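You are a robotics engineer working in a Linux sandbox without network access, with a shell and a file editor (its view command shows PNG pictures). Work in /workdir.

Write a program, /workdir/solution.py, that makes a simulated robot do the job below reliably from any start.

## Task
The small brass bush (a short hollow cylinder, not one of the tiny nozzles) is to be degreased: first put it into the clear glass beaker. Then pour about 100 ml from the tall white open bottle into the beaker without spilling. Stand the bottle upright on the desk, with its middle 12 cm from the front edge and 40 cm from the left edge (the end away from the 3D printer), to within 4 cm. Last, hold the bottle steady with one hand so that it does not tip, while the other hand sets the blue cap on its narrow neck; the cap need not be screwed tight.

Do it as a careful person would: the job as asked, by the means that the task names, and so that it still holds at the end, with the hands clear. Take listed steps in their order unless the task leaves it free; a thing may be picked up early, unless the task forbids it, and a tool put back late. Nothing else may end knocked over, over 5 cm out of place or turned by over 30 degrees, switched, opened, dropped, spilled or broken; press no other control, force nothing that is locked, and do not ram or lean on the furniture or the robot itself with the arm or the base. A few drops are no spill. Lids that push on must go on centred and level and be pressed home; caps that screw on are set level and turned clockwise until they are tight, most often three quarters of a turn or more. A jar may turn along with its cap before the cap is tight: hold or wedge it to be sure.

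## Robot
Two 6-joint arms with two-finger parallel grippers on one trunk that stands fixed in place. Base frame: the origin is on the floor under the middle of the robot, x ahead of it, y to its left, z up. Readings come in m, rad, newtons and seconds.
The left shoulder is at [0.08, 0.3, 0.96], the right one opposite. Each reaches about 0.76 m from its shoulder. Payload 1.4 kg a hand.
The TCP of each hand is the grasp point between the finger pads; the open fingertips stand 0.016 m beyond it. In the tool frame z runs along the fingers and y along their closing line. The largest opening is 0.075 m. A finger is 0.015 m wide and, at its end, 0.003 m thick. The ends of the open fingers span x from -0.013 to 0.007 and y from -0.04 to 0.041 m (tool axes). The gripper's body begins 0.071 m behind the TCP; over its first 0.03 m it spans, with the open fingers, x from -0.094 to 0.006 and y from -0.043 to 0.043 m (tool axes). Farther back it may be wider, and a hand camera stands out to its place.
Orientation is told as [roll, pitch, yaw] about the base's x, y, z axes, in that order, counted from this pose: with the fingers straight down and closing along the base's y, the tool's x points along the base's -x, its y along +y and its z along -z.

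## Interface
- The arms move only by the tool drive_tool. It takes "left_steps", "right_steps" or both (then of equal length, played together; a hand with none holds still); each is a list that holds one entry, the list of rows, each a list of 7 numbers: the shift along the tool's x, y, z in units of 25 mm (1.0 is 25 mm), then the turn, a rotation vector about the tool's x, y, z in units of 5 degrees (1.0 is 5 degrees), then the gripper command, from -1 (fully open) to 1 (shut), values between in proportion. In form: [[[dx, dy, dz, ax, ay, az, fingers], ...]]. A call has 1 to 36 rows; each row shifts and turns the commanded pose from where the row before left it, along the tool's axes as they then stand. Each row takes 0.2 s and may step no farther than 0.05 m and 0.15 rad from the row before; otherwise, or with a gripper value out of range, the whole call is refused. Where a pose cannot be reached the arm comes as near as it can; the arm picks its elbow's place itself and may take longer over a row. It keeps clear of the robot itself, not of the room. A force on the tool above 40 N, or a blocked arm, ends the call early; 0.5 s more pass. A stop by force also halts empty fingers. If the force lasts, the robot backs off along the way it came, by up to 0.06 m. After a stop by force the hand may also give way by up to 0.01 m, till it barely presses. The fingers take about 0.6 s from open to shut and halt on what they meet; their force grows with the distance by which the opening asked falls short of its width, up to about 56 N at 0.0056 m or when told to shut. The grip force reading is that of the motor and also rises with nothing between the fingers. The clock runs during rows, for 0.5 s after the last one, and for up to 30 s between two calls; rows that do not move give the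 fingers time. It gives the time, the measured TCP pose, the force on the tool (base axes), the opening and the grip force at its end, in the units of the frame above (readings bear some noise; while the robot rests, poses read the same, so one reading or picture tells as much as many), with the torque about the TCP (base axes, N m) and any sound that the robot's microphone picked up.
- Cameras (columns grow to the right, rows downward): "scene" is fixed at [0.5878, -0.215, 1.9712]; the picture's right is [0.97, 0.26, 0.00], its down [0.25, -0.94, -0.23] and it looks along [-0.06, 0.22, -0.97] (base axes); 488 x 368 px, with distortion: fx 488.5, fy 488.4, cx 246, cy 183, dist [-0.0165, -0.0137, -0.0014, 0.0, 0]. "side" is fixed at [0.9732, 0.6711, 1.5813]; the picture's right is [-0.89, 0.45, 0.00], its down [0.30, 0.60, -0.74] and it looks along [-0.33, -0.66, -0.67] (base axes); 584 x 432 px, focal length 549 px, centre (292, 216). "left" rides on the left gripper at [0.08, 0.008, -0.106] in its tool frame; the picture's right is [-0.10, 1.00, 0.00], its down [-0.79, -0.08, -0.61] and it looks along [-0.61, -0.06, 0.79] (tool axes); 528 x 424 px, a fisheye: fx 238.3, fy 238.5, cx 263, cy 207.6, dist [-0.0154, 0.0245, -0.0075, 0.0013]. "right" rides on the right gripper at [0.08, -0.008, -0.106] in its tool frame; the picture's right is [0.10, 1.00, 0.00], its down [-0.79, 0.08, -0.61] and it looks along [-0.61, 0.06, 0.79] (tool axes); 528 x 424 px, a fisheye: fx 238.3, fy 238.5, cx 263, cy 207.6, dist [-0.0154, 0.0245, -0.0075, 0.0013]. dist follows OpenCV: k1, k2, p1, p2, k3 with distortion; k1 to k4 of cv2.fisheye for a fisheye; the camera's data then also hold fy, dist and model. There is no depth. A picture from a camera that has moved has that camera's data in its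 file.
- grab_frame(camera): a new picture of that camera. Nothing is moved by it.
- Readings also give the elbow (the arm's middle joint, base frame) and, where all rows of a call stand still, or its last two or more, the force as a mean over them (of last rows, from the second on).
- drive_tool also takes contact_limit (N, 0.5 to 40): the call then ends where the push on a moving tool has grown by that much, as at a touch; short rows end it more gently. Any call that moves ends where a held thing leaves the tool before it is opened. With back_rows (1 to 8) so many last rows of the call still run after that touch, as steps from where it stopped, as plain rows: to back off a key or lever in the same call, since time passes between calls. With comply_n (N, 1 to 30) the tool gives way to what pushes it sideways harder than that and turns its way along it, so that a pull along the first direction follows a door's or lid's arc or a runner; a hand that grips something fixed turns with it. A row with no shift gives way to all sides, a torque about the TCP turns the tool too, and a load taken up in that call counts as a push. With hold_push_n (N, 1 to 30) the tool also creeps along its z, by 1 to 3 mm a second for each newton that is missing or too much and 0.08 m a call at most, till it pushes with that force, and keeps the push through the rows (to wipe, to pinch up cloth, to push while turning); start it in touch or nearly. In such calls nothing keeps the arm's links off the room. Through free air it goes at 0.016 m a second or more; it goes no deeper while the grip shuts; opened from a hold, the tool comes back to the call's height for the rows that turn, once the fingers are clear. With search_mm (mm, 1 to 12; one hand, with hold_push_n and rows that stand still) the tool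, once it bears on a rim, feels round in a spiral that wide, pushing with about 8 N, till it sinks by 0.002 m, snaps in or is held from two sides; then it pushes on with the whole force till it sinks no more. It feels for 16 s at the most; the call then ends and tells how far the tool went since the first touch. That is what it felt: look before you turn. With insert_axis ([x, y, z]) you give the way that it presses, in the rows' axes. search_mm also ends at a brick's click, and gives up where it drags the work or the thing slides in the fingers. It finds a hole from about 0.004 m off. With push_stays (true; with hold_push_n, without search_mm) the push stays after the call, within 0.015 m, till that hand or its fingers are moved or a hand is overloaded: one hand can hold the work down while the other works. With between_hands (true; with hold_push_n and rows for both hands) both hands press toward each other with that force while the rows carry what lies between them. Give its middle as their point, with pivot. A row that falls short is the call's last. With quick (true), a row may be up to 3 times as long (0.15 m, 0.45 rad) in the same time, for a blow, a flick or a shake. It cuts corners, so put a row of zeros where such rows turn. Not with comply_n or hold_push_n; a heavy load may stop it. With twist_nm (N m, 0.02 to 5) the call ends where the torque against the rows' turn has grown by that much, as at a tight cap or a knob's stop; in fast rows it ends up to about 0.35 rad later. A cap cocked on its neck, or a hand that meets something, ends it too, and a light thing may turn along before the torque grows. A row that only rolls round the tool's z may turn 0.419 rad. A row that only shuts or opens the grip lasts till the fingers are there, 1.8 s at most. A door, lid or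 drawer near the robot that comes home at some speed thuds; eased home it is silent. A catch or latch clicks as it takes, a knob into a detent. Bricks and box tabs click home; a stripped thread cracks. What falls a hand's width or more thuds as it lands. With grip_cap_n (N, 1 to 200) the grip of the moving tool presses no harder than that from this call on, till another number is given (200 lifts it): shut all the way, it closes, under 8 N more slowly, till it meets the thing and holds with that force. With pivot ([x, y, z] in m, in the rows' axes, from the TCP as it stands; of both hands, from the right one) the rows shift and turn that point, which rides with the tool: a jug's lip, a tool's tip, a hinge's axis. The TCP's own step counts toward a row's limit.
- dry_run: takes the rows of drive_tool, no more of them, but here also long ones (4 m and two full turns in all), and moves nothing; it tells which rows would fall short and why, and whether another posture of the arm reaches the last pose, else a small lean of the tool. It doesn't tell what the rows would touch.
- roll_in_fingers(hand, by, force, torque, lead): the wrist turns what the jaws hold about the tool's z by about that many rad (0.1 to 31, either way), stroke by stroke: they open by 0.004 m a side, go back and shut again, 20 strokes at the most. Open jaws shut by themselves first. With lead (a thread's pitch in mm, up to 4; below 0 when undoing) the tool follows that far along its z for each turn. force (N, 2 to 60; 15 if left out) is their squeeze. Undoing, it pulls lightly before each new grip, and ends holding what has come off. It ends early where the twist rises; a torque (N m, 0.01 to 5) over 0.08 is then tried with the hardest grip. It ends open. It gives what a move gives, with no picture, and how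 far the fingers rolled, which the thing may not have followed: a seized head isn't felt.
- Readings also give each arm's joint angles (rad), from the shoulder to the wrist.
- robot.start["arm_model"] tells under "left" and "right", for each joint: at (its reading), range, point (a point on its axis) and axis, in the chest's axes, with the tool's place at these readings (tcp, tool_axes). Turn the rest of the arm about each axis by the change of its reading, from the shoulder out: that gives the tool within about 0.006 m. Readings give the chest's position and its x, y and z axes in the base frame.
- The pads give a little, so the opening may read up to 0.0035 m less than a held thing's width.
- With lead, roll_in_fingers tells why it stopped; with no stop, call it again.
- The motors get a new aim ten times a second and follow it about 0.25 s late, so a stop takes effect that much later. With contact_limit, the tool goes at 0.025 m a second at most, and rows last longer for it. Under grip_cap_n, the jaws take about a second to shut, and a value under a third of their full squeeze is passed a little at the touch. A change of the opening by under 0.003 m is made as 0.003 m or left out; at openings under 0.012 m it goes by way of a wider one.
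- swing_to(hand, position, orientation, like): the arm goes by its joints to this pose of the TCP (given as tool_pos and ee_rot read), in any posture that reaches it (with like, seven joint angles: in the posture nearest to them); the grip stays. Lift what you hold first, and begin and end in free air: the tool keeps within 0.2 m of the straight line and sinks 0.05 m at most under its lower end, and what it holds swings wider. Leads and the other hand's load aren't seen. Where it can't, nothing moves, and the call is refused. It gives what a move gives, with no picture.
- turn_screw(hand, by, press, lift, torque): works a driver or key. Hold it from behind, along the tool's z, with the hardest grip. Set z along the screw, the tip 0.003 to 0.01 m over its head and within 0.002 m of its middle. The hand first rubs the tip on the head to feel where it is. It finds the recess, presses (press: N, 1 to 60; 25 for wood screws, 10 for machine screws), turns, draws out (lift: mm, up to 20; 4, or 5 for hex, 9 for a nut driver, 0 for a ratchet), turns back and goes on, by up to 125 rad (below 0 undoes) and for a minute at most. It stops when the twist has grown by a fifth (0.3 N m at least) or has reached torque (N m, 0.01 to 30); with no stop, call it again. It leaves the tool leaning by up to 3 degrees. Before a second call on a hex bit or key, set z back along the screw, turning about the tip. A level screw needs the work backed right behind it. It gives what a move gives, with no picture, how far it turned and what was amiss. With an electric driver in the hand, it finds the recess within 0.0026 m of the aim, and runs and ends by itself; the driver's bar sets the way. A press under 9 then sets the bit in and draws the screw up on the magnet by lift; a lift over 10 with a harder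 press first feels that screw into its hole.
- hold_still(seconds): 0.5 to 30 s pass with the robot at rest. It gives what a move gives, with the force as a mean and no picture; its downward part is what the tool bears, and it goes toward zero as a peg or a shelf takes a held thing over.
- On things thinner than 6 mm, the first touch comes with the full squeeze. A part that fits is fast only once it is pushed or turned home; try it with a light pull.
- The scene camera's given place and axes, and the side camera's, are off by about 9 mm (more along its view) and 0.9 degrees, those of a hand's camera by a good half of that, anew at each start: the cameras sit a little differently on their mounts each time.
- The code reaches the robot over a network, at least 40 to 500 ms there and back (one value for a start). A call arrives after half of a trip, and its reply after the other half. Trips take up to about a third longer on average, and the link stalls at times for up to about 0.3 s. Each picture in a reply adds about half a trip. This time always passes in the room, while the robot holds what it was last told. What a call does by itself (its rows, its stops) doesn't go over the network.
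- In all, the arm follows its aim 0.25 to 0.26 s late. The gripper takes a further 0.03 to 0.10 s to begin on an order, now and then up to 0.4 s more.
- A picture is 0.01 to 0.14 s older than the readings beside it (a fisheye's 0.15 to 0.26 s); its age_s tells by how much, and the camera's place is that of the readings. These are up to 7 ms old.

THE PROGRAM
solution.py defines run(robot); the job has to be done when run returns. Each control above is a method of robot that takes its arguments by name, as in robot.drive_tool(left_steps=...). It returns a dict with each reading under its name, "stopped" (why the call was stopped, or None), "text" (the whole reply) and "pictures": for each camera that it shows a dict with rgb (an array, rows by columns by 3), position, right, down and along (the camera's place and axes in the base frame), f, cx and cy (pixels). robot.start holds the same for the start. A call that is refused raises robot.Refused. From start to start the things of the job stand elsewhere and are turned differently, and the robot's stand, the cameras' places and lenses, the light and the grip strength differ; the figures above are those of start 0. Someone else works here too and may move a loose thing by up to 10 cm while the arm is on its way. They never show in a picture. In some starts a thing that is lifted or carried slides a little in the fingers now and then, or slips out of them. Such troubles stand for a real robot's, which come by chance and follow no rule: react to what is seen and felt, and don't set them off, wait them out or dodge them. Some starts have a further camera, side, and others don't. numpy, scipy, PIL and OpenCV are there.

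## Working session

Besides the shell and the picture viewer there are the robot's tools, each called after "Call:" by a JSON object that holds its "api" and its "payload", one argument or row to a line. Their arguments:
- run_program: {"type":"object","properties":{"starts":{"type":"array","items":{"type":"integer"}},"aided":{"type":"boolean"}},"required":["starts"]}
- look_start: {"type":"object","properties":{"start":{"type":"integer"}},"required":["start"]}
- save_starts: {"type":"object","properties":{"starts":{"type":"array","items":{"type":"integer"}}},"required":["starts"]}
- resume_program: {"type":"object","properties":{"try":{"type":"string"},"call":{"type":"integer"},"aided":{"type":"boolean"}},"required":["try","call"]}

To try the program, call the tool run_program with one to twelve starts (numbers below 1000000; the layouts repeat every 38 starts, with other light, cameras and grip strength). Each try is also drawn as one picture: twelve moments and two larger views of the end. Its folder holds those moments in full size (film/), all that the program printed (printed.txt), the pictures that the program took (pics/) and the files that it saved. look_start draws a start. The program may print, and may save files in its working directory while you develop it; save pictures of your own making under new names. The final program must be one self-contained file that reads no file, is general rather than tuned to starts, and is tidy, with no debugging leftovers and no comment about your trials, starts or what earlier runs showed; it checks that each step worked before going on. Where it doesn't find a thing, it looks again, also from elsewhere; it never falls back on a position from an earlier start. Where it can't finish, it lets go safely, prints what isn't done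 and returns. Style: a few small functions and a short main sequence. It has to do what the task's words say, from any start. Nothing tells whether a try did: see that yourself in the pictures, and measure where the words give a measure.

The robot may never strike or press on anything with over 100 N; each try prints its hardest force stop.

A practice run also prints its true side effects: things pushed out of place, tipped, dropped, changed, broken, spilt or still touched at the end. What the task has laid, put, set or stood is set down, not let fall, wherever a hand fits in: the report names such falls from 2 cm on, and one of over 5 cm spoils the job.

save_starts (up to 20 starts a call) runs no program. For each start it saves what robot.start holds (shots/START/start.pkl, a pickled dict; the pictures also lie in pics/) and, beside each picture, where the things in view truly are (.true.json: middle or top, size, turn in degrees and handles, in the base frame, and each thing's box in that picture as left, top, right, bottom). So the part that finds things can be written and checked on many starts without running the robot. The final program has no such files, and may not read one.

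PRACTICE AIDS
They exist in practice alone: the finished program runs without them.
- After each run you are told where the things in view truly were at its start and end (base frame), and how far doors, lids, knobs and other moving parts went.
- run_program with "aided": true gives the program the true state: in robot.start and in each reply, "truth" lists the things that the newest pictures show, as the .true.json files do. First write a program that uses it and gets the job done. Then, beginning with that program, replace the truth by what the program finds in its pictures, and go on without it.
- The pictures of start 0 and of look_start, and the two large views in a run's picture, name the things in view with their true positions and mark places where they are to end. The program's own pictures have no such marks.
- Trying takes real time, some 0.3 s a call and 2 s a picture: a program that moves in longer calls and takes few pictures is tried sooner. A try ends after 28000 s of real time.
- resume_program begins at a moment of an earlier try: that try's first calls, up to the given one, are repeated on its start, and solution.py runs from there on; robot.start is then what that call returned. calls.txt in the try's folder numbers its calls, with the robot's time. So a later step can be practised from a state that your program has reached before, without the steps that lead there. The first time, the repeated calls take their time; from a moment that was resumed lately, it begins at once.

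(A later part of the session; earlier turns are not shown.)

```bash
cd /workdir && cat dev/src/50_bottle.py dev/src/60_cap.py
```

```text
# ---------------------------------------------------------------- pouring

GOAL = np.array([0.12, -0.40, 0.0])         # from the desk's front left corner
NECK = BOTTLE.profile[-1][0]
POUR_ANGLES = radians([30, 45, 60, 75, 90, 105])
BEAKER_BORE, BEAKER_FLOOR = 0.0335, 0.004
WANTED_ML = 100
STEEPEST = 108              # degrees of tipping at which the bottle has run empty


def side_grasps(scene, arm, tilt, height, depth):
    """Ways to a grasp round the bottle's body, from its foot; and what speaks against each."""
    spot, yaw = scene.spots[BOTTLE], radians(np.arange(-90, 91, 10))
    stops = shift([(-0.09, 0, 0.025), (-0.055, 0, 0.003), (depth, 0, 0)])
    ways = shift(height * Z) @ turn(Z, yaw + arm.azimuth(spot))[:, None] @ stops @ pointing(0, radians(tilt))
    space = scene.space(arm, [BOTTLE], [post(*spot[:2], NECK - 0.005, BOTTLE.height, DESK_HEIGHT)])
    return ways, risk(space.margins(shift(spot) @ ways, Hand())) + 0.01 * abs(yaw)


def tipped(mouth, spin, angle):
    """The bottle's pose when it is tipped by angle along the x of a pose over the beaker's rim."""
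    back = np.interp(angle, radians([0, 45, 75]), (0.075, 0.016, 0.012))
    above = np.interp(angle, radians([0, 45, 60, 80]), (0.09, 0.066, 0.052, 0.034))
    lip = shift(np.stack([-back, 0 * back, above], -1))
    return mouth @ lip @ turn(Y, angle) @ shift([-NECK, 0, -BOTTLE.height]) @ turn(Z, spin)


def plan_pour(scene, arm, hold):
    """What speaks against the best way to pour; its mouth, from the beaker's foot, and its spin."""
    spot = scene.spots[BEAKER]
    heading, twist, lift, short = grid(radians(np.arange(-120, 121, 10)), radians(np.arange(-90, 91, 10)),
                                       (0, 0.012), (0, 0.012))
    offset = np.outer(BEAKER.height + lift, Z) + np.outer(short, unit((arm.base - spot) * [1, 1, 0]))
    mouth, spin = shift(offset) @ turn(Z, heading + arm.azimuth(spot)), twist - np.arctan2(*inv(hold)[1::-1, 2])
    ways = shift(spot) @ tipped(mouth[:, None], spin[:, None], POUR_ANGLES) @ inv(hold)
    stream = post(*spot[:2], 0.012, BEAKER.height + 0.03, DESK_HEIGHT)
    faults = risk(scene.space(arm, [BOTTLE], [stream]).margins(ways, Hand(2 * BOTTLE.radius)))
    usable = faults < np.inf
    faults[usable] += risk(scene.space(arm, [BOTTLE, BEAKER]).margins(ways[usable], Hand(2 * BOTTLE.radius, BOTTLE, hold)))
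    faults += 3 * lift + 15 * short + 0.1 * (heading * arm.side > 0)
    best = faults.argmin()
    DBG('  plan_pour', faults[best].round(2), np.degrees([heading[best], twist[best]]).round(), lift[best], short[best])
    return faults[best], mouth[best], spin[best]


def plan_stand(scene, arm, hold):
    """What speaks against the best way to stand the bottle at its goal, and the way: above, down, away."""
    spin, x, y = grid(radians(np.arange(0, 360, 10)), (0, -0.012, 0.012), (0, -0.012, 0.012))
    down = shift(scene.corner + GOAL + np.outer(x, X) + np.outer(y, Y)) @ turn(Z, spin) @ inv(hold)
    away = 0.02 * Z - 0.085 * unit(down[:, :3, 2] * [1, 1, 0])
    ways = np.stack([shift(0.04 * Z) @ down, down, shift(away) @ down], 1)
    space = scene.space(arm, [BOTTLE, CAP])
    faults = (risk(space.margins(ways[:, :2], Hand(FULL_OPENING, BOTTLE, hold))) + risk(space.margins(ways[:, 2:], Hand()))
              + 5 * np.hypot(x, y) + 0.01 * abs(arm.joints_for(down)[:, 4]))
    return faults.min(), ways[faults.argmin()]


def plan_bottle(scene):
    """The arm and the grasp of the bottle that also serve for pouring and for standing it."""
    spot, options = scene.spots[BOTTLE], []
    for arm in sorted(scene.arms, key=lambda arm: norm(spot - arm.base)):
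        for tilt, height in ((75, 0.085), (65, 0.085), (85, 0.1), (55, 0.085)):
            ways, faults = side_grasps(scene, arm, tilt, height, 0.004)
            way = ways[faults.argmin()]
            if faults.min() < 1 and not any(option[0] < 0.2 for option in options):
                later = plan_pour(scene, arm, inv(way[-1]))[0] + plan_stand(scene, arm, inv(way[-1]))[0]
                options.append((faults.min() + later + 0.1 * (norm(spot - arm.base) > norm(spot - scene.partner(arm).base)), arm, way))
                DBG('  plan_bottle', arm.name, tilt, options[-1][0].round(2))
    fault, arm, way = min(options, key=lambda option: option[0], default=(np.inf, None, None))
    if fault == np.inf:
        raise Trouble('the bottle cannot be poured from where things stand')
    return arm, FULL_OPENING, way


def plan_watch(scene, arm, bottles):
    """A pose from which the free hand's camera sees the beaker's inside and the bottle at its poses."""
    spot, pourer = scene.spots[BEAKER], scene.partner(arm)
    around, away, height, yaw, tilt = grid(radians(np.arange(0, 360, 15)), (0.17, 0.21, 0.25, 0.3, 0.36), (0.13, 0.17, 0.21),
                                           radians([-45, -30, 30, 45]), radians([10, 25, 40, 55]))
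    eyes = spot + place(turn(Z, around) @ shift(np.outer(away, -X))) + np.outer(height, Z)
    poses = shift(eyes) @ pointing(around + yaw, tilt) @ shift(-place(arm.mount))
    keep = arm.room(poses) > 0.008
    poses, eyes, around, away, height = (a[keep] for a in (poses, eyes, around, away, height))
    view = [view for view in scene.views if view.arm is arm and view.opening > 0.07][-1]
    shown = [sample(view.free, view.pixels(carry(inv(poses @ arm.mount), points))).mean(-1)
             for points in (spot + thing_points(BEAKER) * [1.2, 1.2, 0.7], carry(bottles[3], thing_points(BOTTLE)))]
    space = scene.space(arm, other=(pourer.joints_for(bottles @ inv(pourer.hold)), pourer.hand))
    sight = np.linspace(eyes, spot + 0.02 * Z, 12, axis=1)[:, :-2]
    hidden = np.min([tree.query(sight)[0] - radius for radius, tree in space.trees.items()], (0, 2)) < 0.03
    across = np.cos(around - np.arctan2(*bottles[3, 1::-1, 2]))
    faults = 5 * (1 - shown[0]) + 1 - shown[1] + hidden + away + abs(height / away - 0.7) / 5 + 0.5 * (across - 0.1) ** 2
    best = np.argsort(faults)[:300]
    faults = faults[best] + 3 * risk(space.margins(poses[best, None], Hand()) - 0.005)
    i = best[faults.argmin()]; DBG('  plan_watch', faults.min().round(2), 'around', np.degrees(around[i]).round(), away[i], height[i], 'shown', shown[0][i].round(2), shown[1][i].round(2), hidden[i], across[i].round(2))
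    if faults.min() == np.inf:
        raise Trouble('there is no place to watch the beaker from')
    return poses[best[faults.argmin()]]


class Gauge:
    """Reads the beaker's filling from how high its far wall has changed, for a camera that stays put."""

    def __init__(self, view, foot):
        self.heights = np.arange(BEAKER_FLOOR - 0.015, 0.075, 0.00025)
        far = np.arctan2(*(foot - place(view.camera))[1::-1]) + radians(np.linspace(-60, 60, 49))
        ring = place(turn(Z, far) @ shift(BEAKER_BORE * X))
        self.wall = view.project(foot + ring + self.heights[:, None, None] * Z)
        self.surround = view.project(foot + thing_points(BEAKER) * np.linspace(1.5, 3, 8)[:, None, None] * [1, 1, 0.2])
        self.empty = view.logs

    def changes(self, view):
        change = cv2.GaussianBlur(view.logs - self.empty, (0, 0), 0.8)
        exposure = np.median(sample(change, self.surround), axis=(0, 1))
        return norm(sample(change, self.wall) - exposure, axis=-1)

    def read(self, view):
        """Millilitres in the beaker."""
        wet = np.clip(np.quantile(self.changes(view), 0.3, axis=1) / 0.11 - 1, -1, 1)
        level = self.heights[np.cumsum(wet).argmax()] - BEAKER_FLOOR
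        return max(level, 0) * np.pi * BEAKER_BORE ** 2 * 1e6


def check_hold(arm):
    """Measures how the load sits in the hand, since it may have slid."""
    view, expected = arm.look(), arm.pose @ arm.hold
    if arm.load is CAP:         # its top mirrors the dark hand
        view = view.without(carry(expected, thing_points(CAP)[1::2]), 4)
    pose, _, share = measure([view], arm.load, expected, 0.003, 0.05, spans=(12, 8, 5, 3, 2))
    DBG('    hold', (1e3 * place(inv(arm.pose) @ pose - arm.hold)).round(1), np.degrees(rotation_vector(inv(arm.pose) @ pose @ inv(arm.hold))).round(1), round(share, 2))
    if share > 0.3:
        arm.hold = inv(arm.pose) @ pose


def fill(arm, watcher, gauge, tool):
    """Tips the bottle little by little until the beaker holds the wanted amount, and tips it back."""
    angle, poured = 55, 0.0
    for _ in range(3):
        rate, then = 0.0, arm.time
        while poured + 0.9 * rate < WANTED_ML - 1 and angle < STEEPEST:
            angle += np.clip((WANTED_ML + 8 - poured - 2 * rate) / 24, 0, 1.5) if poured > 3 else 2.5
            arm.follow(arm.joints_for(tool(angle)), 0.5)
            before, poured = poured, gauge.read(watcher.look(0))
            rate, then = max(poured - before, 0) / (arm.time - then), arm.time
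            if angle > 76: DBG('  pour %.1f true %.1f ml %.1f rate %.1f t %.1f' % (angle, np.degrees(np.arccos((arm.pose @ arm.hold)[2, 2])), poured, rate, then), (1e3 * place(arm.pose @ arm.hold @ shift([0, 0, .155]) - tool(angle) @ arm.hold @ shift([0, 0, .155]))).round(1))
        arm.reach(tool([angle - 6, angle - 12]), 1.0)
        poured = gauge.read(watcher.look(5))
        DBG('  poured', poured)
        if poured > 0.9 * WANTED_ML or angle >= STEEPEST:
            break
        angle -= 2
    arm.reach(tool(np.arange(angle - 20, 0, -8)), 0.6)
    return poured


def pour(scene, arm):
    watcher = scene.partner(arm)
    watcher.open()
    check_hold(arm)
    for _ in range(4):
        spot = scene.spots[BEAKER].copy()
        fault, mouth, spin = plan_pour(scene, arm, arm.hold)
        if fault == np.inf:
            raise Trouble('the bottle cannot be brought over the beaker')
        scene.travel(watcher, plan_watch(scene, watcher, shift(spot) @ tipped(mouth, spin, POUR_ANGLES)))
        if not scene.watch(watcher, BEAKER):
            scene.seek(BEAKER)
        elif norm(scene.spots[BEAKER] - spot) < 0.015:
            break
    else:
        raise Trouble('the beaker is not found')
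    foot = scene.spots[BEAKER]

    def tool(angle):
        return shift(foot) @ tipped(mouth, spin, radians(angle)) @ inv(arm.hold)

    scene.travel(arm, tool(30), 0.6)
    arm.reach(tool(np.arange(35, 56, 5)), 0.5)
    check_hold(arm)
    arm.settle(tool(55), 0.003, 3)
    view = watcher.look()
    found = scene.find(view, BEAKER, foot)
    DBG('  beaker', *scene.last, found and (1e3 * (found[0] - foot)).round(1))
    poured = fill(arm, watcher, Gauge(view, found[0] if found else foot), tool)
    arm.reach(shift(0.02 * Z) @ tool(0), 0.6)
    print(f'poured about {poured:.0f} ml')


def hold_aside(scene, arm):
    """Takes the upright bottle out of the other arm's way."""
    spin, x, y, z = grid(radians(np.arange(0, 360, 15)), (0.32, 0.38, 0.44, 0.5), (0.2, 0.26, 0.32, 0.38), (0.04, 0.08, 0.12))
    poses = shift(np.c_[x, y * arm.side, z + DESK_HEIGHT]) @ turn(Z, spin) @ inv(arm.hold)
    faults = (risk(scene.space(arm).margins(poses[:, None], arm.hand) - 0.005) + 0.2 * z - 0.5 * y
              + 0.05 * abs(arm.joints_for(poses)[:, 4]))
    i = faults.argmin(); DBG('  aside', faults[i], x[i], y[i], z[i], np.degrees(arm.joints_for(poses[i])).round())
    scene.travel(arm, poses[faults.argmin()], 0.6)


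def stand_bottle(scene, arm):
    corner = find_corner(scene.views)
    DBG('  corner', scene.corner.round(3), corner)
    if corner is not None and norm(corner - scene.corner) < 0.03:
        scene.corner = corner
    fault, (above, down, away) = plan_stand(scene, arm, arm.hold)
    if fault == np.inf:
        raise Trouble("the bottle's goal is out of reach")
    scene.travel(arm, above, 0.6)
    foot = on_desk(place(down @ arm.hold))
    check_hold(arm)
    heading = rotation_vector(down @ arm.hold)[2]
    down = shift(foot) @ turn(Z, heading) @ inv(arm.hold)
    arm.glide(shift(0.01 * Z) @ down, 0.015)
    arm.settle(shift(0.008 * Z) @ down, 0.002, 2)
    DBG('  above', (1e3 * place(arm.pose - down)).round(1))
    arm.glide(shift(-0.004 * Z) @ down, speed=0.3)
    DBG('  down', (1e3 * place(arm.pose - down)).round(1))
    scene.spots[BOTTLE] = on_desk(place(arm.pose @ arm.hold))
    arm.open()
    DBG('  opened', (1e3 * place(arm.pose - down)).round(1))
    arm.glide(away, 0.02)


# ---------------------------------------------------------------- the cap

SEAT_DEPTH = 0.009          # how far the cap sinks over the neck


def on_neck(gap):
    return shift(np.multiply.outer(BOTTLE.height + np.asarray(gap), Z))


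def plan_cap(scene, arm):
    """A grasp of the cap with which the hand also reaches the bottle's neck at its goal."""
    spot, goal = scene.spots[CAP], scene.corner + GOAL
    ways, faults = pinches(arm, CAP, spot, 0.055, (0, 15, 25, 35, 42, 48, 52, 55), (0,))
    heading = np.arctan2(-ways[:, -1, 0, 1], ways[:, -1, 1, 1])
    at_neck = shift(goal) @ on_neck(0.02) @ turn(Z, arm.azimuth(goal) - heading) @ ways[:, -1]
    faults += risk(scene.space(arm, [CAP]).margins(shift(spot) @ ways, Hand(0.055))) + risk(arm.room(at_neck) - 0.012)
    way = ways[faults.argmin()]; DBG('  plan_cap', faults.min().round(2), np.degrees([heading[faults.argmin()] - arm.azimuth(spot), np.arccos(-way[-1][2, 2])]).round())
    if faults.min() == np.inf:
        raise Trouble('the cap is out of reach')
    return arm, 0.055, ways[faults.argmin()]


def plan_seat(scene, arm, other=None):
    """What speaks against the best way to bring the cap onto the neck, and the cap's spin in it."""
    spins = turn(Z, radians(np.arange(0, 360, 6)))
    ways = shift(scene.spots[BOTTLE]) @ on_neck([0.025, -SEAT_DEPTH]) @ spins[:, None] @ inv(arm.hold)
    faults = risk(scene.space(arm, [BOTTLE], other=other).margins(ways, Hand(0.042, CAP, arm.hold)))
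    faults += 0.02 * abs(arm.joints_for(ways[:, 0])[:, 4])
    return faults.min(), spins[faults.argmin()]


def plan_steady(scene, arm):
    """A grasp of the standing bottle that leaves the other hand room at the neck."""
    options = []
    for tilt, height in ((75, 0.078), (80, 0.087), (85, 0.096), (90, 0.104)):
        for way, fault in zip(*side_grasps(scene, arm, tilt, height, -0.005)):
            if fault < 0.5:
                holding = arm.joints_for(shift(scene.spots[BOTTLE]) @ way[-1]), Hand(2 * BOTTLE.radius)
                options.append((fault + plan_seat(scene, scene.partner(arm), holding)[0], way))
    fault, way = min(options, key=lambda option: option[0], default=(np.inf, None))
    if fault == np.inf:
        raise Trouble('the two hands have no room at the bottle')
    DBG('  plan_steady', round(fault, 2), np.degrees([np.arctan2(way[-1][1, 2], way[-1][0, 2]), np.arccos(-way[-1][2, 2])]).round())
    return arm, FULL_OPENING, way


def sight_neck(arm, bottle):
    """The bottle's pose, as the hand that brings the cap sees it."""
    view = arm.look().without(carry(arm.pose @ arm.hold, thing_points(CAP)), 2)
    pose, _, share = measure([view], BOTTLE, bottle, 0.005, 0.01, spans=(10, 6, 3, 2))
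    DBG('  neck', (1e3 * place(pose - bottle)).round(1), round(share, 2), 'cap off', (1e3 * (place(arm.pose @ arm.hold) - place(pose @ on_neck(0)))).round(1))
    return pose


def set_cap(scene, arm):
    holder, way, foot = close_in(scene, BOTTLE, lambda: plan_steady(scene, scene.partner(arm)))
    holder.squeeze(25)
    spin = plan_seat(scene, arm)[1]
    bottle = shift(scene.spots[BOTTLE])
    scene.travel(arm, bottle @ on_neck(0.03) @ spin @ inv(arm.hold))
    check_hold(arm)
    for gap in (0.014, 0.005):
        bottle = sight_neck(arm, bottle)
        arm.settle(bottle @ on_neck(gap) @ spin @ inv(arm.hold), 0.001, 4)
    bottle = sight_neck(arm, bottle)
    arm.press(8, 6)
    bottle = sight_neck(arm, bottle)
    arm.open(0.042)
    arm.look()
    arm.glide(shift(0.04 * Z) @ arm.pose)
    arm.look()
    holder.open()
    holder.glide(way[0], 0.02)
    scene.park(arm)
    scene.park(holder)
```

```bash
cd /workdir && cat dev/rec.py dev/mock.py dev/feas.py dev/sh.sh; ls dev runs | head -150
```

```text
# ======== DEV recorder
import pickle as _pk, traceback as _tb
np.set_printoptions(formatter={'float':lambda x:'%.4g'%x}, linewidth=200)
_dbg=open('dbg.txt','w')
def DBG(*a,**k): print(*a,**k,file=_dbg,flush=True)
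class _Rec:
    def __init__(s, robot):
        s._r = robot; s.seen = {}; s.start = robot.start; s.Refused = robot.Refused; s.log = [('start', {}, robot.start)]
    def truth(s,r,cam):
        T={t['name']:t for t in r['truth']}; N={BUSH:'brass bush',BEAKER:'lab beaker',BOTTLE:'alcohol bottle',CAP:'alcohol bottle cap'}
        for th,n in N.items():
            if n not in T: continue
            c=np.array(T[n]['centre']); held=[a for a in SCENE.arms if a.load is th]
            if not held and th in s.seen and norm(c-s.seen[th])>.008: DBG('  TRUE MOVE',th.name,(1e3*(c-s.seen[th])).round(),c,T[n].get('tilt'))
            s.seen[th]=c
            if held: s.seen.pop(th)
            if held and held[0].name==cam and th is not BUSH: DBG('    true',th.name,'est-true',(1e3*(place(held[0].pose@held[0].hold@shift(Z*th.height/2))-c)).round(1),'tilt',T[n].get('tilt'),*(['cap-neck',(1e3*(c-T[N[BOTTLE]]['centre'])-[0,0,85.5]).round(1),T[N[BOTTLE]].get('tilt')] if th is CAP and N[BOTTLE] in T and c[2]>.89 else []))
    def __getattr__(s, n):
        def call(**kw):
            r = getattr(s._r, n)(**kw); s.log.append((n, kw, r))
            if n=='grab_frame' and 'SCENE' in globals():
                r['state']=dict(errors=[a.errors.copy() for a in SCENE.arms],spots={t.name:p.copy() for t,p in SCENE.spots.items()},hold=[a.hold for a in SCENE.arms])
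                if 'truth' in r: s.truth(r,kw['camera'])
                DBG('  pic %d (call %d) %s'%(sum(l[0]==n for l in s.log)-1,len(s.log)-1,kw['camera']))
            if r.get('stopped'): print('  [call %d %s stopped: %s]' % (len(s.log) - 1, n, r['stopped'])); DBG('  [call %d stopped: %s]' % (len(s.log) - 1, r['stopped']))
            return r
        return call
_init=Scene.__init__
def _i(s,arms):
    global SCENE; SCENE=s; _init(s,arms)
Scene.__init__=_i
_run = run
def run(robot):
    global REC
    REC = _Rec(robot)
    try: _run(REC)
    finally: _pk.dump(REC.log, open('log.pkl', 'wb'))
# python3 dev/mock.py LAYOUT [events..] : runs solution.py on a crude offline robot (logic smoke test)
# events: move:THING:k (at the k-th call with the TCP within 15cm)  slip:THING:k (k-th call while held)  slide:THING:k  miss (first press fails)
from off import *
class Mock:
    Refused=type('Refused',(Exception,),{})
    def __init__(s,n,events):
        st=pickle.load(open(f'shots/{n}/start.pkl','rb')); s.st=st; s.t=0; s.ev=[e.split(':') for e in events]; s.rng=np.random.default_rng(n); s.calls=0; s.pics=0
        s.corner=np.array(truth(n)['black desk top']['top'])+[-.3,.38,0]
        s.P={t:shift(tfoot(n,t)) for t in NAMES}; s.ml=0; s.seated=False; s.count={}
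        s.A={h:Arm(type('R',(),{'start':st}),h) for h in('left','right')}; s.cmd={h:a.pose for h,a in s.A.items()}; s.held={h:None for h in s.A}
        s.start={**st,**s.readings()}
    def readings(s):
        r=dict(time=s.t,stopped=None,text='')
        for h,a in s.A.items():
            r[h+'_tool_pos']=place(a.pose).tolist(); r[h+'_ee_rot']=Rotation.from_matrix((a.pose@turn(Y,-np.pi))[:3,:3]).as_euler('xyz').tolist(); r[h+'_grip_width']=a.opening; r[h+'_ft_force']=[0,0,0]
        return r
    def fire(s,kind,th):
        for e in s.ev:
            if e[0]==kind and e[1] in th.name:
                s.count[id(e)]=s.count.get(id(e),0)+1
                if s.count[id(e)]==int(e[2]): print('  EVENT',e,'call',s.calls); return True
    def drop(s,th):
        p=place(s.P[th]); b=place(s.P[BOTTLE]); z=.75
        if th is BUSH and norm((p-place(s.P[BEAKER]))[:2])<.03: z=.754
        if th is CAP and p[2]>.89:
            d=norm((p-b)[:2])
            if d<.0025: p=b; z=.896; s.seated=True
            elif d<.011: z=.905
            else: p=b+unit((p-b)*[1,1,0])*.1
        s.P[th]=shift([p[0],p[1],z])
    def drive_tool(s,left_steps=None,right_steps=None,hold_push_n=None,**k):
        h='left' if left_steps else 'right'; rows=np.array((left_steps or right_steps)[0]); a=s.A[h]; s.calls+=1; stop=None
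        assert 1<=len(rows)<=36 and norm(rows[:,:3],axis=1).max()*.025<=.05 and radians(5)*norm(rows[:,3:6],axis=1).max()<=.15 and abs(rows[:,6]).max()<=1, rows
        for r in rows:
            s.cmd[h]=s.cmd[h]@shift(r[:3]*.025)@turn(r[3:6]*radians(5)); a.joints=solve_joints(a.base,s.cmd[h]); s.t+=.2
            if s.held[h]: s.P[s.held[h][0]]=a.pose@s.held[h][1]
            s.flow(.2)
        s.t+=.6; s.flow(.6); ask=(1-rows[-1,6])/2*.075
        if hold_push_n and s.held[h]:
            d=place(s.P[CAP]-s.P[BOTTLE]); ok=norm(d[:2])<.004 and not s.fire('miss',CAP)
            m=shift(np.array([0,0,.146])-d) if ok else shift([.003,0,.155-d[2]]); s.cmd[h]=m@a.pose; a.joints=solve_joints(a.base,s.cmd[h]); s.P[CAP]=a.pose@s.held[h][1]
        if s.held[h]:
            th=s.held[h][0]
            if s.fire('slide',th): s.held[h]=(th,shift([.003,0,.004])@turn(Y,.08)@s.held[h][1])
            if ask>2*th.radius or s.fire('slip',th): s.held[h]=None; s.drop(th); a.opening=ask; stop=None if ask>.005 else 'slip'
        else:
            was,a.opening=a.opening,ask
            for th in (BUSH,CAP,BOTTLE):
                q=carry(inv(s.P[th])@a.pose,np.array([[0,0,.007]]))[0]
                if ask<2*th.radius<was and norm(q)<.12: print("  grip",th.name,q*1e3)
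                if ask<2*th.radius<was and norm(q[:2])<th.radius+.005 and -.002<q[2]<th.height+.007: s.held[h]=(th,inv(a.pose)@s.P[th]); a.opening=2*th.radius-.001
        for th in NAMES:
            if all(not x or x[0] is not th for x in s.held.values()) and norm(place(a.pose-s.P[th]))<.2 and s.fire('move',th):
                for _ in range(200):
                    d=place(turn(Z,s.rng.uniform(0,6.3))@shift(X*s.rng.uniform(.04,.1))); p=place(s.P[th])+d
                    if all(norm((p-place(q))[:2])>t.radius+th.radius+.02 for t,q in s.P.items() if t is not th) and p[0]>s.corner[0]+.05 and norm(p-place(a.pose))>.1 and min(norm((p-b.base)[:2]) for b in s.A.values())<.68: break
                if th is BEAKER and s.P[BUSH][2,3]>.753: s.P[BUSH]=shift(d)@s.P[BUSH]
                s.P[th]=shift(p); print('   moved by',d*1e3)
        return {**s.readings(),'stopped':stop}
    def flow(s,dt):
        ang=np.degrees(np.arccos(min(s.P[BOTTLE][2,2],1))); d=max(0,min(220,(ang-81.5)*11.5)-s.ml)*(1-np.exp(-dt/2)); s.ml+=d
        if d>.01 and norm((carry(s.P[BOTTLE],.155*Z[None])[0]-place(s.P[BEAKER]))[:2])>.03: print('SPILL')
    def grab_frame(s,camera):
        a=s.A[camera]; C=a.pose@a.mount; pic=dict(s.st['pictures'][camera],position=place(C),right=C[:3,0],down=C[:3,1],along=C[:3,2]); s.pics+=1
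        v=View.__new__(View); v.focal=np.array([pic['f'],pic['fy']]); v.centre=np.array([pic['cx'],pic['cy']]); an=np.linspace(0,1.3,300); v.lens=an,an*np.polyval([*pic['dist'][::-1],1],an**2)
        if not hasattr(a,'rays'): a.rays=v.rays(np.stack(np.meshgrid(np.arange(528.),np.arange(424.)),-1)).astype(np.float32)
        d=a.rays@np.float32(C[:3,:3].T); o=np.float32(place(C)); lo,hi=np.float32([-1,-2,0]),np.float32([s.corner[0]+.7,2,2.6])
        t=np.where(d>0,hi-o,lo-o)/d; hit=o+d*t.min(-1,keepdims=True); f=np.clip(np.sin(hit*7+.8)*25,-1,1).prod(-1)
        im=(205+20*f)[...,None]*np.float32([1,.98,.9]); p=o+d*((.75-o[2])/np.minimum(d[...,2:],-1e-6))-np.float32(s.corner)
        on=np.clip(np.minimum(np.minimum(p[...,0],.6-p[...,0]),np.minimum(-p[...,1],p[...,1]+.76))/.002+.5,0,1)[...,None]; im=im*(1-on)+on*60
        def paint(pts,col,al=1):
            q=carry(inv(C),pts)
            if (q[:,2]<-.3*norm(q,axis=1)).any(): return
            m=np.zeros((424*3,528*3),np.uint8); cv2.fillConvexPoly(m,cv2.convexHull((v.pixels(q)*3+.5).round().astype(np.int32)),255); m=cv2.resize(cv2.erode(m,np.ones((2,2))),(528,424),interpolation=cv2.INTER_AREA)[...,None]*np.float32(al/255)
            im[:]=im*(1-m)+m*np.float32(col)
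        ring=lambda r,z:np.c_[r*np.cos(np.arange(48)*np.pi/24),r*np.sin(np.arange(48)*np.pi/24),np.full(48,z)]
        for th in sorted(NAMES,key=lambda t:(t is CAP and s.P[t][2,3]>.88,-norm(place(s.P[t])-o))):
            for (r0,z0),(r1,z1) in zip(th.profile,th.profile[1:]):
                for za,zb in zip(np.linspace(0,1,5),np.linspace(0,1,5)[1:]) if th is BOTTLE else ((0,1),):
                    paint(carry(s.P[th],np.r_[ring(r0+(r1-r0)*za,z0+(z1-z0)*za-.0003),ring(r0+(r1-r0)*zb,z0+(z1-z0)*zb)]),{BUSH:(170,120,40),CAP:(40,110,160),BOTTLE:(185,188,195),BEAKER:(180,180,180)}[th],.15 if th is BEAKER else 1)
            if th is BEAKER and s.ml>1: paint(carry(s.P[th],np.r_[ring(.0335,.004),ring(.0335,.004+s.ml/3526)]),(170,180,200),.2)
        for part in hand_parts(a.opening):
            for pair in zip(part,part[1:]): paint(carry(a.pose,np.concatenate(pair)),(50,50,52))
        pic['rgb']=np.uint8(np.clip(im+s.rng.normal(0,1.5,im.shape),0,255)); s.t+=.3
        return dict(pictures={camera:pic},truth=[dict(name=n,centre=place(s.P[t]@shift(Z*t.height/2)).tolist(),tilt=0) for t,n in NAMES.items()])
if __name__=='__main__':
    import runpy; n=int(sys.argv[1]); m=Mock(n,sys.argv[2:]); d='runs/mock_start%d'%n; os.makedirs(d,exist_ok=True); os.chdir(d); t0=time.process_time()
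    runpy.run_path('/workdir/solution.py')['run'](m)
    print('mock',n,'calls',m.calls,'pics',m.pics,'cpu %.0f'%(time.process_time()-t0),'| bush in',m.P[BUSH][2,3]>.753,'ml %.0f'%m.ml,'goal off %.0f'%(1e3*norm(place(m.P[BOTTLE])-m.corner-GOAL)),'seated',m.seated,'held',[x and x[0].name for x in m.held.values()])
from off import *
class FR:
    def __init__(s,n): s.start=pickle.load(open(f'shots/{n}/start.pkl','rb'))
def park(arm): return shift([.27,.33*arm.side,1.03])@pointing(0,radians(12))
def fake(n):
    r=FR(n); arms=[Arm(r,h) for h in('left','right')]; S=Scene(arms)
    for a in arms: a.joints=a.joints_for(park(a))
    S.corner=np.array(truth(n)['black desk top']['top'])+[-.3,.38,0]; S.spots={t:tfoot(n,t) for t in NAMES}
    return S,arms
#!/bin/sh
# dev/sh.sh RUN [from-pattern] : condensed dbg
awk -v p="${2:-.}" '$0~p{f=1} f' /workdir/runs/$1/dbg.txt | grep -v -e '^    gauge' -e 'plan_pour' | sed -e 's/^  pic \([0-9]*\) (call \([0-9]*\)) \(.\).*/#\1\3@\2/' -e 's/  */ /g' -e 's/stopped: stopped in row/STOP/' -e 's/the force on the tool passed its limit at//' -e 's/(the readings are.*//' | awk '/^#/{printf "%s ",$0; next}{print}' | cut -c1-170
dev:
b.sh
cam.py
capv.py
crop.py
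e1.py
e2.py
e3.py
e4.py
e5.py
e6.py
e7.py
e8.py
edge.py
feas.py
kin.py
kin2.py
lg.py
lib.py
mk.sh
mock.py
model.py
mont.py
off.py
pours.py
rec.py
sh.sh
src
src_016
summ.py
t.py
t1.py
t10.py
t11.py
t12.py
t13.py
t14.py
t15.py
t2.py
t3.py
t4.py
t5.py
t6.py
t6b.py
t6c.py
t7.py
t8.py
t9.py
truecam.py
truepose.py
variants.py
view.py
x1.py
x2.py
x3.py
x4.py

runs:
003_start0
004_start0
005_start0
006_start2
006_start3
006_start5
007_start5
008_start3
008_start5
009_start0
009_start11
009_start13
009_start17
009_start23
009_start26
009_start30
009_start32
009_start8
009_start9
010_start9
011_start13
012_start1
012_start13
012_start23
013_start1
013_start13
014_start1
014_start2
014_start4
014_start8
015_start1
015_start11
015_start14
015_start20
015_start26
015_start3
015_start6
015_start9
016_start1
016_start11
016_start14
016_start26
016_start3
016_start6
016_start9
mock_start1
mock_start3
```

```bash
cd /workdir && cat dev/off.py dev/lg.py dev/capv.py dev/t5.py dev/t14.py dev/t15.py; sh dev/sh.sh 016_start9 | head -120
```

```text
# offline helpers: load program parts and logs
import sys,pickle,glob,os,time
os.chdir('/workdir'); sys.path.insert(0,'dev')
_src=''.join(open(f).read() for f in sorted(glob.glob('dev/src/*.py')))
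open('v/_all.py','w').write(_src); exec(compile(_src,'v/_all.py','exec'))
DBG=lambda *a,**k:None
from mont import mont
from summ import truth
np.set_printoptions(formatter={'float':lambda x:'%5.1f'%x},linewidth=220)
NAMES={BUSH:'brass bush',BEAKER:'lab beaker',BOTTLE:'alcohol bottle',CAP:'alcohol bottle cap'}
def tfoot(s,th): return np.r_[truth(s%38)[NAMES[th]]['centre'][:2],.75]
def gam(im,g=0.7): return (255*(np.clip(im,0,255)/255.)**g).astype(np.uint8)[...,::-1].copy()
class FakeArm:
    def __init__(s,name,st):
        s.name=name; s.base=np.array([.06,.3 if name=='left' else -.3,.96]); s.errors=np.zeros(18); s.tips=[]
        T=shift(st[name+'_tool_pos'])@turn(Rotation.from_euler('xyz',st[name+'_ee_rot']).as_rotvec())@turn(Y,np.pi)
        s.mount=inv(T)@camera_pose(st['pictures'][name])
def loadviews(run):
    log=pickle.load(open(glob.glob(f'runs/{run}/log.pkl')[0],'rb')); st=log[0][2]
    arms={h:FakeArm(h,st) for h in('left','right')}; V=[]; last=st
    for n,k,r in log:
        if n=='grab_frame': h=k['camera']; V.append(View(arms[h],r['pictures'][h],last[h+'_grip_width']))
        elif 'left_tool_pos' in r: last=r
    return list(arms.values()),V
def draw(v,items=(),mask=True,z=2):
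    im=cv2.resize(gam(v.rgb),None,fx=z,fy=z,interpolation=cv2.INTER_CUBIC)
    if mask:
        c,_=cv2.findContours(np.uint8(v.free>.5),cv2.RETR_LIST,cv2.CHAIN_APPROX_SIMPLE); cv2.polylines(im,[x*z for x in c],True,(255,0,255))
    for th,pose in items:
        for u in silhouette(v,th,pose,8)[1]: cv2.circle(im,np.round((u+.5)*z-.5).astype(int).tolist(),0,(0,0,255))
    return im[::-1,::-1].copy()
def manh(v):
    n,mid,sig=v.lines; R=v.camera[:3,:3]; n=n@R.T; mid=mid@R.T; best=np.zeros(3)
    for step,k in((0.025,6),(0.008,3),(0.002,3)):
        G=best+step*np.stack(grid(*[np.arange(-k,k+1)]*3),-1); Rs=turn(G)[:,:3,:3]
        e=(np.abs(np.einsum('kij,nj->kni',Rs,n))/np.sqrt(1.05-np.einsum('kij,nj->kni',Rs,mid)**2)).min(2)
        sc=(np.exp(-0.5*e**2/(sig**2+(step/2)**2))/sig).sum(1); best=G[sc.argmax()]
    return best
# python3 dev/lg.py RUN calls a b  |  pics i,j,k [zoom]
from off import *
def load(run):
    log=pickle.load(open(f'runs/{run}/log.pkl','rb')); R=type('R',(),{'start':log[0][2]}); arms={h:Arm(R,h) for h in('left','right')}
    return log,arms
def views(run,idx=None):
    log,arms=load(run); out=[]; last=log[0][2]; i=0
    for n,k,r in log:
        if n=='grab_frame':
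            h=k['camera']
            if h in arms and (idx is None or i in idx):
                import copy; a=copy.copy(arms[h]); st=r['state']; a.errors=st['errors'][h=='right']; a.note(last)
                v=View(a,r['pictures'][h],last[h+'_grip_width']); v.state=st; v.i=i; v.last=last
                o=copy.copy(arms['left' if h=='right' else 'right']); o.errors=st['errors'][h!='right']; o.note(last); v.other=o; out.append(v)
            i+=1
        elif 'left_tool_pos' in r: last=r
    return out
if __name__=='__main__':
    run=sys.argv[1]
    if sys.argv[2]=='calls':
        log,arms=load(run); E=None
        for i,(n,k,r) in enumerate(log):
            if 'state' in r: E=r['state']['errors']
            if int(sys.argv[3])<=i<=int(sys.argv[4]) and n=='drive_tool':
                h='left' if 'left_steps' in k else 'right'; a=arms[h]; a.note(r); a.errors=E[h=='right']; rows=np.array(k[h+'_steps'][0])
                print(i,h[0],'t%.1f'%r['time'],'n%d'%len(rows),'d',rows[:,:3].sum(0)*25,'p',place(a.pose)*1e3,'q',np.degrees(a.joints).round().astype(int),'f',np.array(r[h+'_ft_force']).round().astype(int),'w%.1f'%(a.opening*1e3),'STOP' if r['stopped'] else '')
    else:
        idx=[int(x) for x in sys.argv[3].split(',')]; z=float(sys.argv[4]) if len(sys.argv)>4 else 1; ims=[]
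        for v in views(run,idx):
            by={t.name:t for t in NAMES}; it=[(by[n],shift(p)) for n,p in v.state['spots'].items()]
            im=cv2.resize(draw(v,it,mask=False),None,fx=z/2,fy=z/2,interpolation=cv2.INTER_AREA); cv2.putText(im,str(v.i),(4,16),0,.6,(0,255,255),2); ims.append(im)
        c=min(len(ims),int(1600//ims[0].shape[1])); ims+=[0*ims[0]]*(-len(ims)%c)
        cv2.imwrite('v/a.png',np.vstack([np.hstack(ims[i:i+c]) for i in range(0,len(ims),c)]))
from lg import *
def crop(v,items,c,z=3,w=130,h=150):
    im=gam(cv2.resize(cv2.getRectSubPix(v.rgb,(w,h),[float(c[0]),float(c[1])]),None,fx=z,fy=z,interpolation=cv2.INTER_CUBIC),.7)
    for th,pose in items:
        for u in silhouette(v,th,pose,8)[1]: cv2.circle(im,np.round((u-c+[w/2,h/2])*z-.5).astype(int).tolist(),0,(0,0,255))
    im=im[::-1,::-1].copy(); cv2.putText(im,str(v.i),(4,16),0,.6,(0,255,255),2); return im
if __name__=='__main__':
  ims=[]
  for a in sys.argv[1:]:
    run,idx=a.split(':')
    for v in views(run,[int(x) for x in idx.split(',')]):
        hold=v.state['hold'][v.arm.name=='right']; it=[(CAP,v.arm.pose@hold)] if hold is not None else []
        if 'bottle' in v.state['spots']: it.append((BOTTLE,shift(v.state['spots']['bottle'])))
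        ims.append(crop(v,it,v.project(carry(v.arm.pose,np.array([[.015,0,.015]])))[0],z=2,w=160,h=170))
  ims+=[0*ims[0]]*(-len(ims)%5)
  cv2.imwrite('v/a.png',np.vstack([np.hstack(ims[i:i+5]) for i in range(0,len(ims),5)]))
from lg import *
log,arms=load(sys.argv[1]); a0,a1=int(sys.argv[2]),int(sys.argv[3])
cmd={h:skeleton(arms[h].base,arms[h].joints)[1] for h in arms}
for i,(n,k,r) in enumerate(log):
    if n!='drive_tool': continue
    h='left' if 'left_steps' in k else 'right'; a=arms[h]; a.note(r); rows=np.array(k[h+'_steps'][0])
    for row in rows: cmd[h]=cmd[h]@shift(row[:3]*.025)@turn(row[3:6]*radians(5))
    meas=skeleton(a.base,a.joints)[1]
    ex=[l for l in r['text'].split('\n') if not l.startswith(('left_','right_','time','chest')) and 'joints allow' not in l]
    if a0<=i<=a1: print(i,h[0],'n%d'%len(rows),'cmd z %.0f meas z %.0f'%(place(cmd[h])[2]*1e3,place(meas)[2]*1e3),'qc',np.degrees(solve_joints(a.base,cmd[h])[1:4]).round(1),'dq',np.degrees(a.joints-solve_joints(a.base,cmd[h]))[:4].round(1),str(ex)[:150] if ex else '')
    if r['stopped'] or norm(place(cmd[h]-meas))>.045: cmd[h]=meas
from lg import *
# commanded vs measured steps in (forward, lateral, up) of the hand
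def steps(run,a0,a1):
  log,arms=load(run); cmd={h:skeleton(arms[h].base,arms[h].joints)[1] for h in arms}; prev={}
  for i,(n,k,r) in enumerate(log):
    if n!='drive_tool':
        if a0<=i<=a1: print('   pic')
        continue
    h='left' if 'left_steps' in k else 'right'; a=arms[h]; a.note(r); rows=np.array(k[h+'_steps'][0]); c0=cmd[h]
    for row in rows: cmd[h]=cmd[h]@shift(row[:3]*.025)@turn(row[3:6]*radians(5))
    meas=skeleton(a.base,a.joints)[1]; f=unit(meas[:3,2]*[1,1,0]); B=np.array([f,np.cross(Z,f),Z])*1e3
    if a0<=i<=a1: print(i,h[0],'n%d'%len(rows),'cmd',B@place(cmd[h]-c0),'got',B@place(meas-prev[h]),'lag',B@place(meas-cmd[h]),'dq',np.degrees(a.joints-solve_joints(a.base,cmd[h])),'el %.0f'%np.degrees(a.joints[2]),'F',(B@r[h+'_ft_force']/1e3).round().astype(int))
    prev[h]=meas
    if r['stopped'] or 'search_mm' in k or norm(place(cmd[h]-meas))>.045: cmd[h]=meas
if __name__=='__main__':
  for a in sys.argv[1:]:
    run,a0,a1=a.split(':'); print(run); steps(run,int(a0),int(a1))
from lg import *
R={}
for run in sys.argv[1:]:
    log,arms=load(run); G=[r for n,k,r in log if n=='grab_frame']; n=len(G); hold=None
    for v in views(run,list(range(n-7,n))):
        T={t['name']:t for t in G[v.i]['truth']}
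        if 'alcohol bottle cap' not in T or v.opening>.036: continue
        tool=arm_model(v.arm.base,v.joints,v.arm.errors)[1]; c=np.array(T['alcohol bottle cap']['centre']); b=np.array(T['alcohol bottle']['centre'])
        if hold is None: hold=v.state['hold'][v.arm.name=='right']
        f=unit(tool[:3,2]*[1,1,0]); B=np.array([f,np.cross(Z,f),Z])*1e3; spot=shift(v.state['spots']['bottle'])
        cap=tool@hold; true=c-b-[0,0,.0855]; w=v.without(carry(cap,thing_points(CAP)),2); s='%s %d true %s'%(run[9:],v.i,B@true)
        capm,_,sh=measure([v.without(carry(cap,thing_points(CAP)[1::2]),4)],CAP,cap,.003,.05,spans=(12,8,5,3,2))
        s+=' | capfix %s %.2f'%(B@place(capm-cap),sh)
        s+=' | spot %s'%(B@(place(cap-spot@on_neck(0))-true))
        for slack,lean in (((.005,.005,.005),.01),((.004,.004,.002),.003)):
            p,_,sh=measure([w],BOTTLE,spot,slack,lean,spans=(10,6,3,2)); s+=' | %s %.2f'%(B@(place(cap-p@on_neck(0))-true),sh)
        print(s)
#0l@5 #1l@8 #2l@11 #3l@15 #4l@18 #5r@22 #6r@25 #7r@28 #8r@32 #9r@35 bottle 0.92 cap 1.0 brass bush 0.72 beaker 0.91 [0.456 0.298 0.75] [3, 3]
 plan_bush 0.62 left 0.03 yaw,tilt,roll [-30 56 20] z 0.0204
#10l@43  watch brass bush 1.0 0.75 [5.7 -3.8 0.7]
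#11l@50  glance brass bush 1.0 0.75 [15.7 -5.5 0.3]
 plan_bush 0.75 left 0.04 yaw,tilt,roll [-30 58 -0] z 0.0246
#12l@59  watch brass bush 1.0 0.71 [15.8 -3.4 0.3]
#13l@66  glance brass bush 1.0 0.77 [3.1 -0.9 -2.3]
 at [1.1 -0.6 -0.3]
#14l@74  glance brass bush 0.91 0.72 [3.1 -0.5 -1.5]
 at [-5.1 2.2 -9.9]
 grasped 0.0
 MISSED
 plan_bush 0.57 left 0.04 yaw,tilt,roll [-30 56 0] z 0.0179
 TRUE MOVE beaker [-35 11 0] [0.534 0.1 0.797] 0
#15l@91  watch brass bush 1.0 0.87 [-6.6 -0.9 -1.7]
 find beaker 0.33 0.58 [0.053 -0.085 0]
#16l@98  glance brass bush 1.0 0.76 [-6.2 2.8 0.7]
 at [-0.4 0.2 0.2]
#17l@107  glance brass bush 1.0 0.69 [6.4 -0.6 -1.8]
 at [-9.8 3.8 -0.8]
 grasped 0.0
 MISSED
 plan_bush 1.43 left 0.03 yaw,tilt,roll [-20 60 20] z 0.0215
#18l@124  watch brass bush 1.0 0.67 [0.1 0.9 0.8]
#19l@130  glance brass bush 1.0 0.78 [-2.9 3.8 0.1]
 at [3.5 0.2 6.5]
#20l@139  glance brass bush 1.0 0.74 [0.2 -1.7 -1.2]
 at [-0.3 -1 -0.6]
 grasped 0.015
 plan_drop -0.3 [0 30] 0.008 depth 0.015
#21l@150  find beaker 0.44 0.85 [-0.034 0.01 0]
 watch beaker 0.85 0.47 [-31.7 10.3 -3.6]
 MOVED beaker [-0.032 0.01 -0.004]
 plan_drop -0.35 [0 20] 0.004 depth 0.019
#22l@156  watch beaker 0.93 0.48 [-4.2 0.4 3.5]
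#23l@162  glance beaker 0.92 0.46 [-1.7 0.3 1.3]
 at [-1 0.3 0.4]
#24l@173  bush_inside 0.088
 plan_bottle right 75 0.1
#25r@178  watch bottle 0.61 0.59 [6.3 6.8 -1.5]
#26r@184  glance bottle 0.59 0.67 [1.8 -1.3 0.3]
 at [0.5 0.1 -0.5]
#27r@193  glance bottle 0.61 0.8 [-2.5 1 -0.2]
 at [1.1 -0 -0.2]
 grasped 0.0644
 true bottle est-true [21 -4.3 1.6] tilt 4
#28r@202  hold [-0.1 -0.4 -0.3] [0 -2.4 -0.1] 0.35
 plan_watch 0.67 around 345.0 0.3 0.21 shown 1.0 1.0 False -0.69
#29l@206  watch beaker 0.84 0.76 [3.4 2.3 1.5]
 true bottle est-true [16.3 -2.6 4] tilt 56
#30r@213  hold [0.4 -0.3 -1.8] [-0.1 0 0.4] 0.46
#31l@217  beaker 0.84 0.73 [-0.3 0.3 1.4]
#32l@219 #33l@221 #34l@223 #35l@225 #36l@227 #37l@229 #38l@231 #39l@233 #40l@235  pour 77.5 true 77.5 ml 0.0 rate 0.0 t 320.9 [-0.6 1.2 1.5]
#41l@237  pour 80.0 true 80.0 ml 0.0 rate 0.0 t 322.0 [-0.4 -0.6 0.1]
#42l@239  pour 82.5 true 82.3 ml 0.0 rate 0.0 t 323.1 [0 1.3 -2.5]
#43l@241  pour 85.0 true 85.0 ml 23.8 rate 19.8 t 324.3 [2 0.3 0.9]
#44l@243  pour 86.5 true 86.7 ml 48.5 rate 22.4 t 325.4 [0.1 -0.4 -2.6]
#45l@245  pour 87.1 true 87.3 ml 62.6 rate 12.8 t 326.5 [0.9 -0.3 0.7]
#46l@247  pour 87.9 true 88.0 ml 80.2 rate 16.0 t 327.6 [0.3 -0.9 -0.7]
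#47l@249  pour 87.9 true 88.2 ml 89.0 rate 7.3 t 328.8 [-1 -0.3 -0]
#48l@251  pour 88.1 true 87.9 ml 94.3 rate 4.8 t 329.9 [1.2 1.3 3]
#49l@253  pour 88.3 true 88.2 ml 104.9 rate 9.6 t 331.0 [-0 0.8 1.2]
#50l@256  poured 109.29522302022569
 aside -0.15461199491924163 0.44 0.38 0.04 [-15 14 158 -62 -10 -4]
 plan_cap 0.11 [20 52]
#51l@270  watch cap 1.0 0.99 [-0.4 0.5 0.2]
#52l@272  glance cap 1.0 0.96 [-0 0.1 0.1]
 at [-1.2 0.3 -3.3]
#53l@281  glance cap 1.0 0.63 [-0 -2.4 0.4]
 at [0.5 -0.4 -1.2]
 grasped 0.0322
 corner [0.456 0.298 0.75] [0.47 0.302 0.75]
 true bottle est-true [16.1 -2.6 1.3] tilt 2
#54r@297  hold [-0.6 0.6 0.8] [0.1 -1.4 -0.3] 0.43
 above [-0.4 0.8 9.6]
 down [2.2 0.6 3]
 opened [1.9 0.6 2.9]
 plan_steady 0.44 [11 85]
#55r@310  watch bottle 0.49 0.67 [0.7 1.5 -0]
#56r@312  glance bottle 0.45 0.68 [0.6 0.1 -0.4]
 at [0.6 -0.3 -2.8]
#57r@321  glance bottle 0.53 0.77 [-2 -1.3 -0.6]
 at [0.4 0.4 -1.3]
 true cap est-true [22.5 -2.8 -6.7] tilt 3 cap-neck [-1 -4 35.5] 0
#58l@331  hold [0.3 -0.5 0.4] [0.1 -0.5 -0.2] 0.25
 true cap est-true [27.6 -6.3 6] tilt 1 cap-neck [-7 0 19.5] 0
#59l@333  neck [3.3 -0.1 7.5] 0.38 cap off [-4.3 -3.7 18.5]
 true cap est-true [24.8 -4.4 6.9] tilt 0 cap-neck [-2 4 8.5] 0
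#60l@339  neck [-2.6 0.3 -2] 0.35 cap off [1.3 1.8 10.4]
 true cap est-true [20.2 -3.6 5.9] tilt 1 cap-neck [1 2 -0.5] 0
#61l@345  neck [-2 2.4 -3.5] 0.37 cap off [2.1 -1.7 3.9]
 [call 346 STOP 5 (left hand): the arm was blocked (hand on the other arm); the commanded pose is now the measured one]
 press time: 482.4 | left_tool_pos: [0.5902, -0.0906, 0.9211] | left_ee_rot: [0.335, -1.105, -1.049] | left_ft_force: [1.9, -1.6, 0.2] | left_mean force: [5.88, 0.4, 7.47
 TRUE MOVE bottle [1 -8 1] [0.576 -0.101 0.829] 3
 true cap est-true [16.8 -2.1 5.6] tilt 17 cap-neck [8 2 10.5] 3
#62l@348  neck [-5.1 -5 0.7] 0.27 cap off [14.7 -3.3 15.3]
#63l@351  TRUE MOVE cap [-569 -284 -212] [0.576 -0.313 0.017] 90
#64l@354 
```

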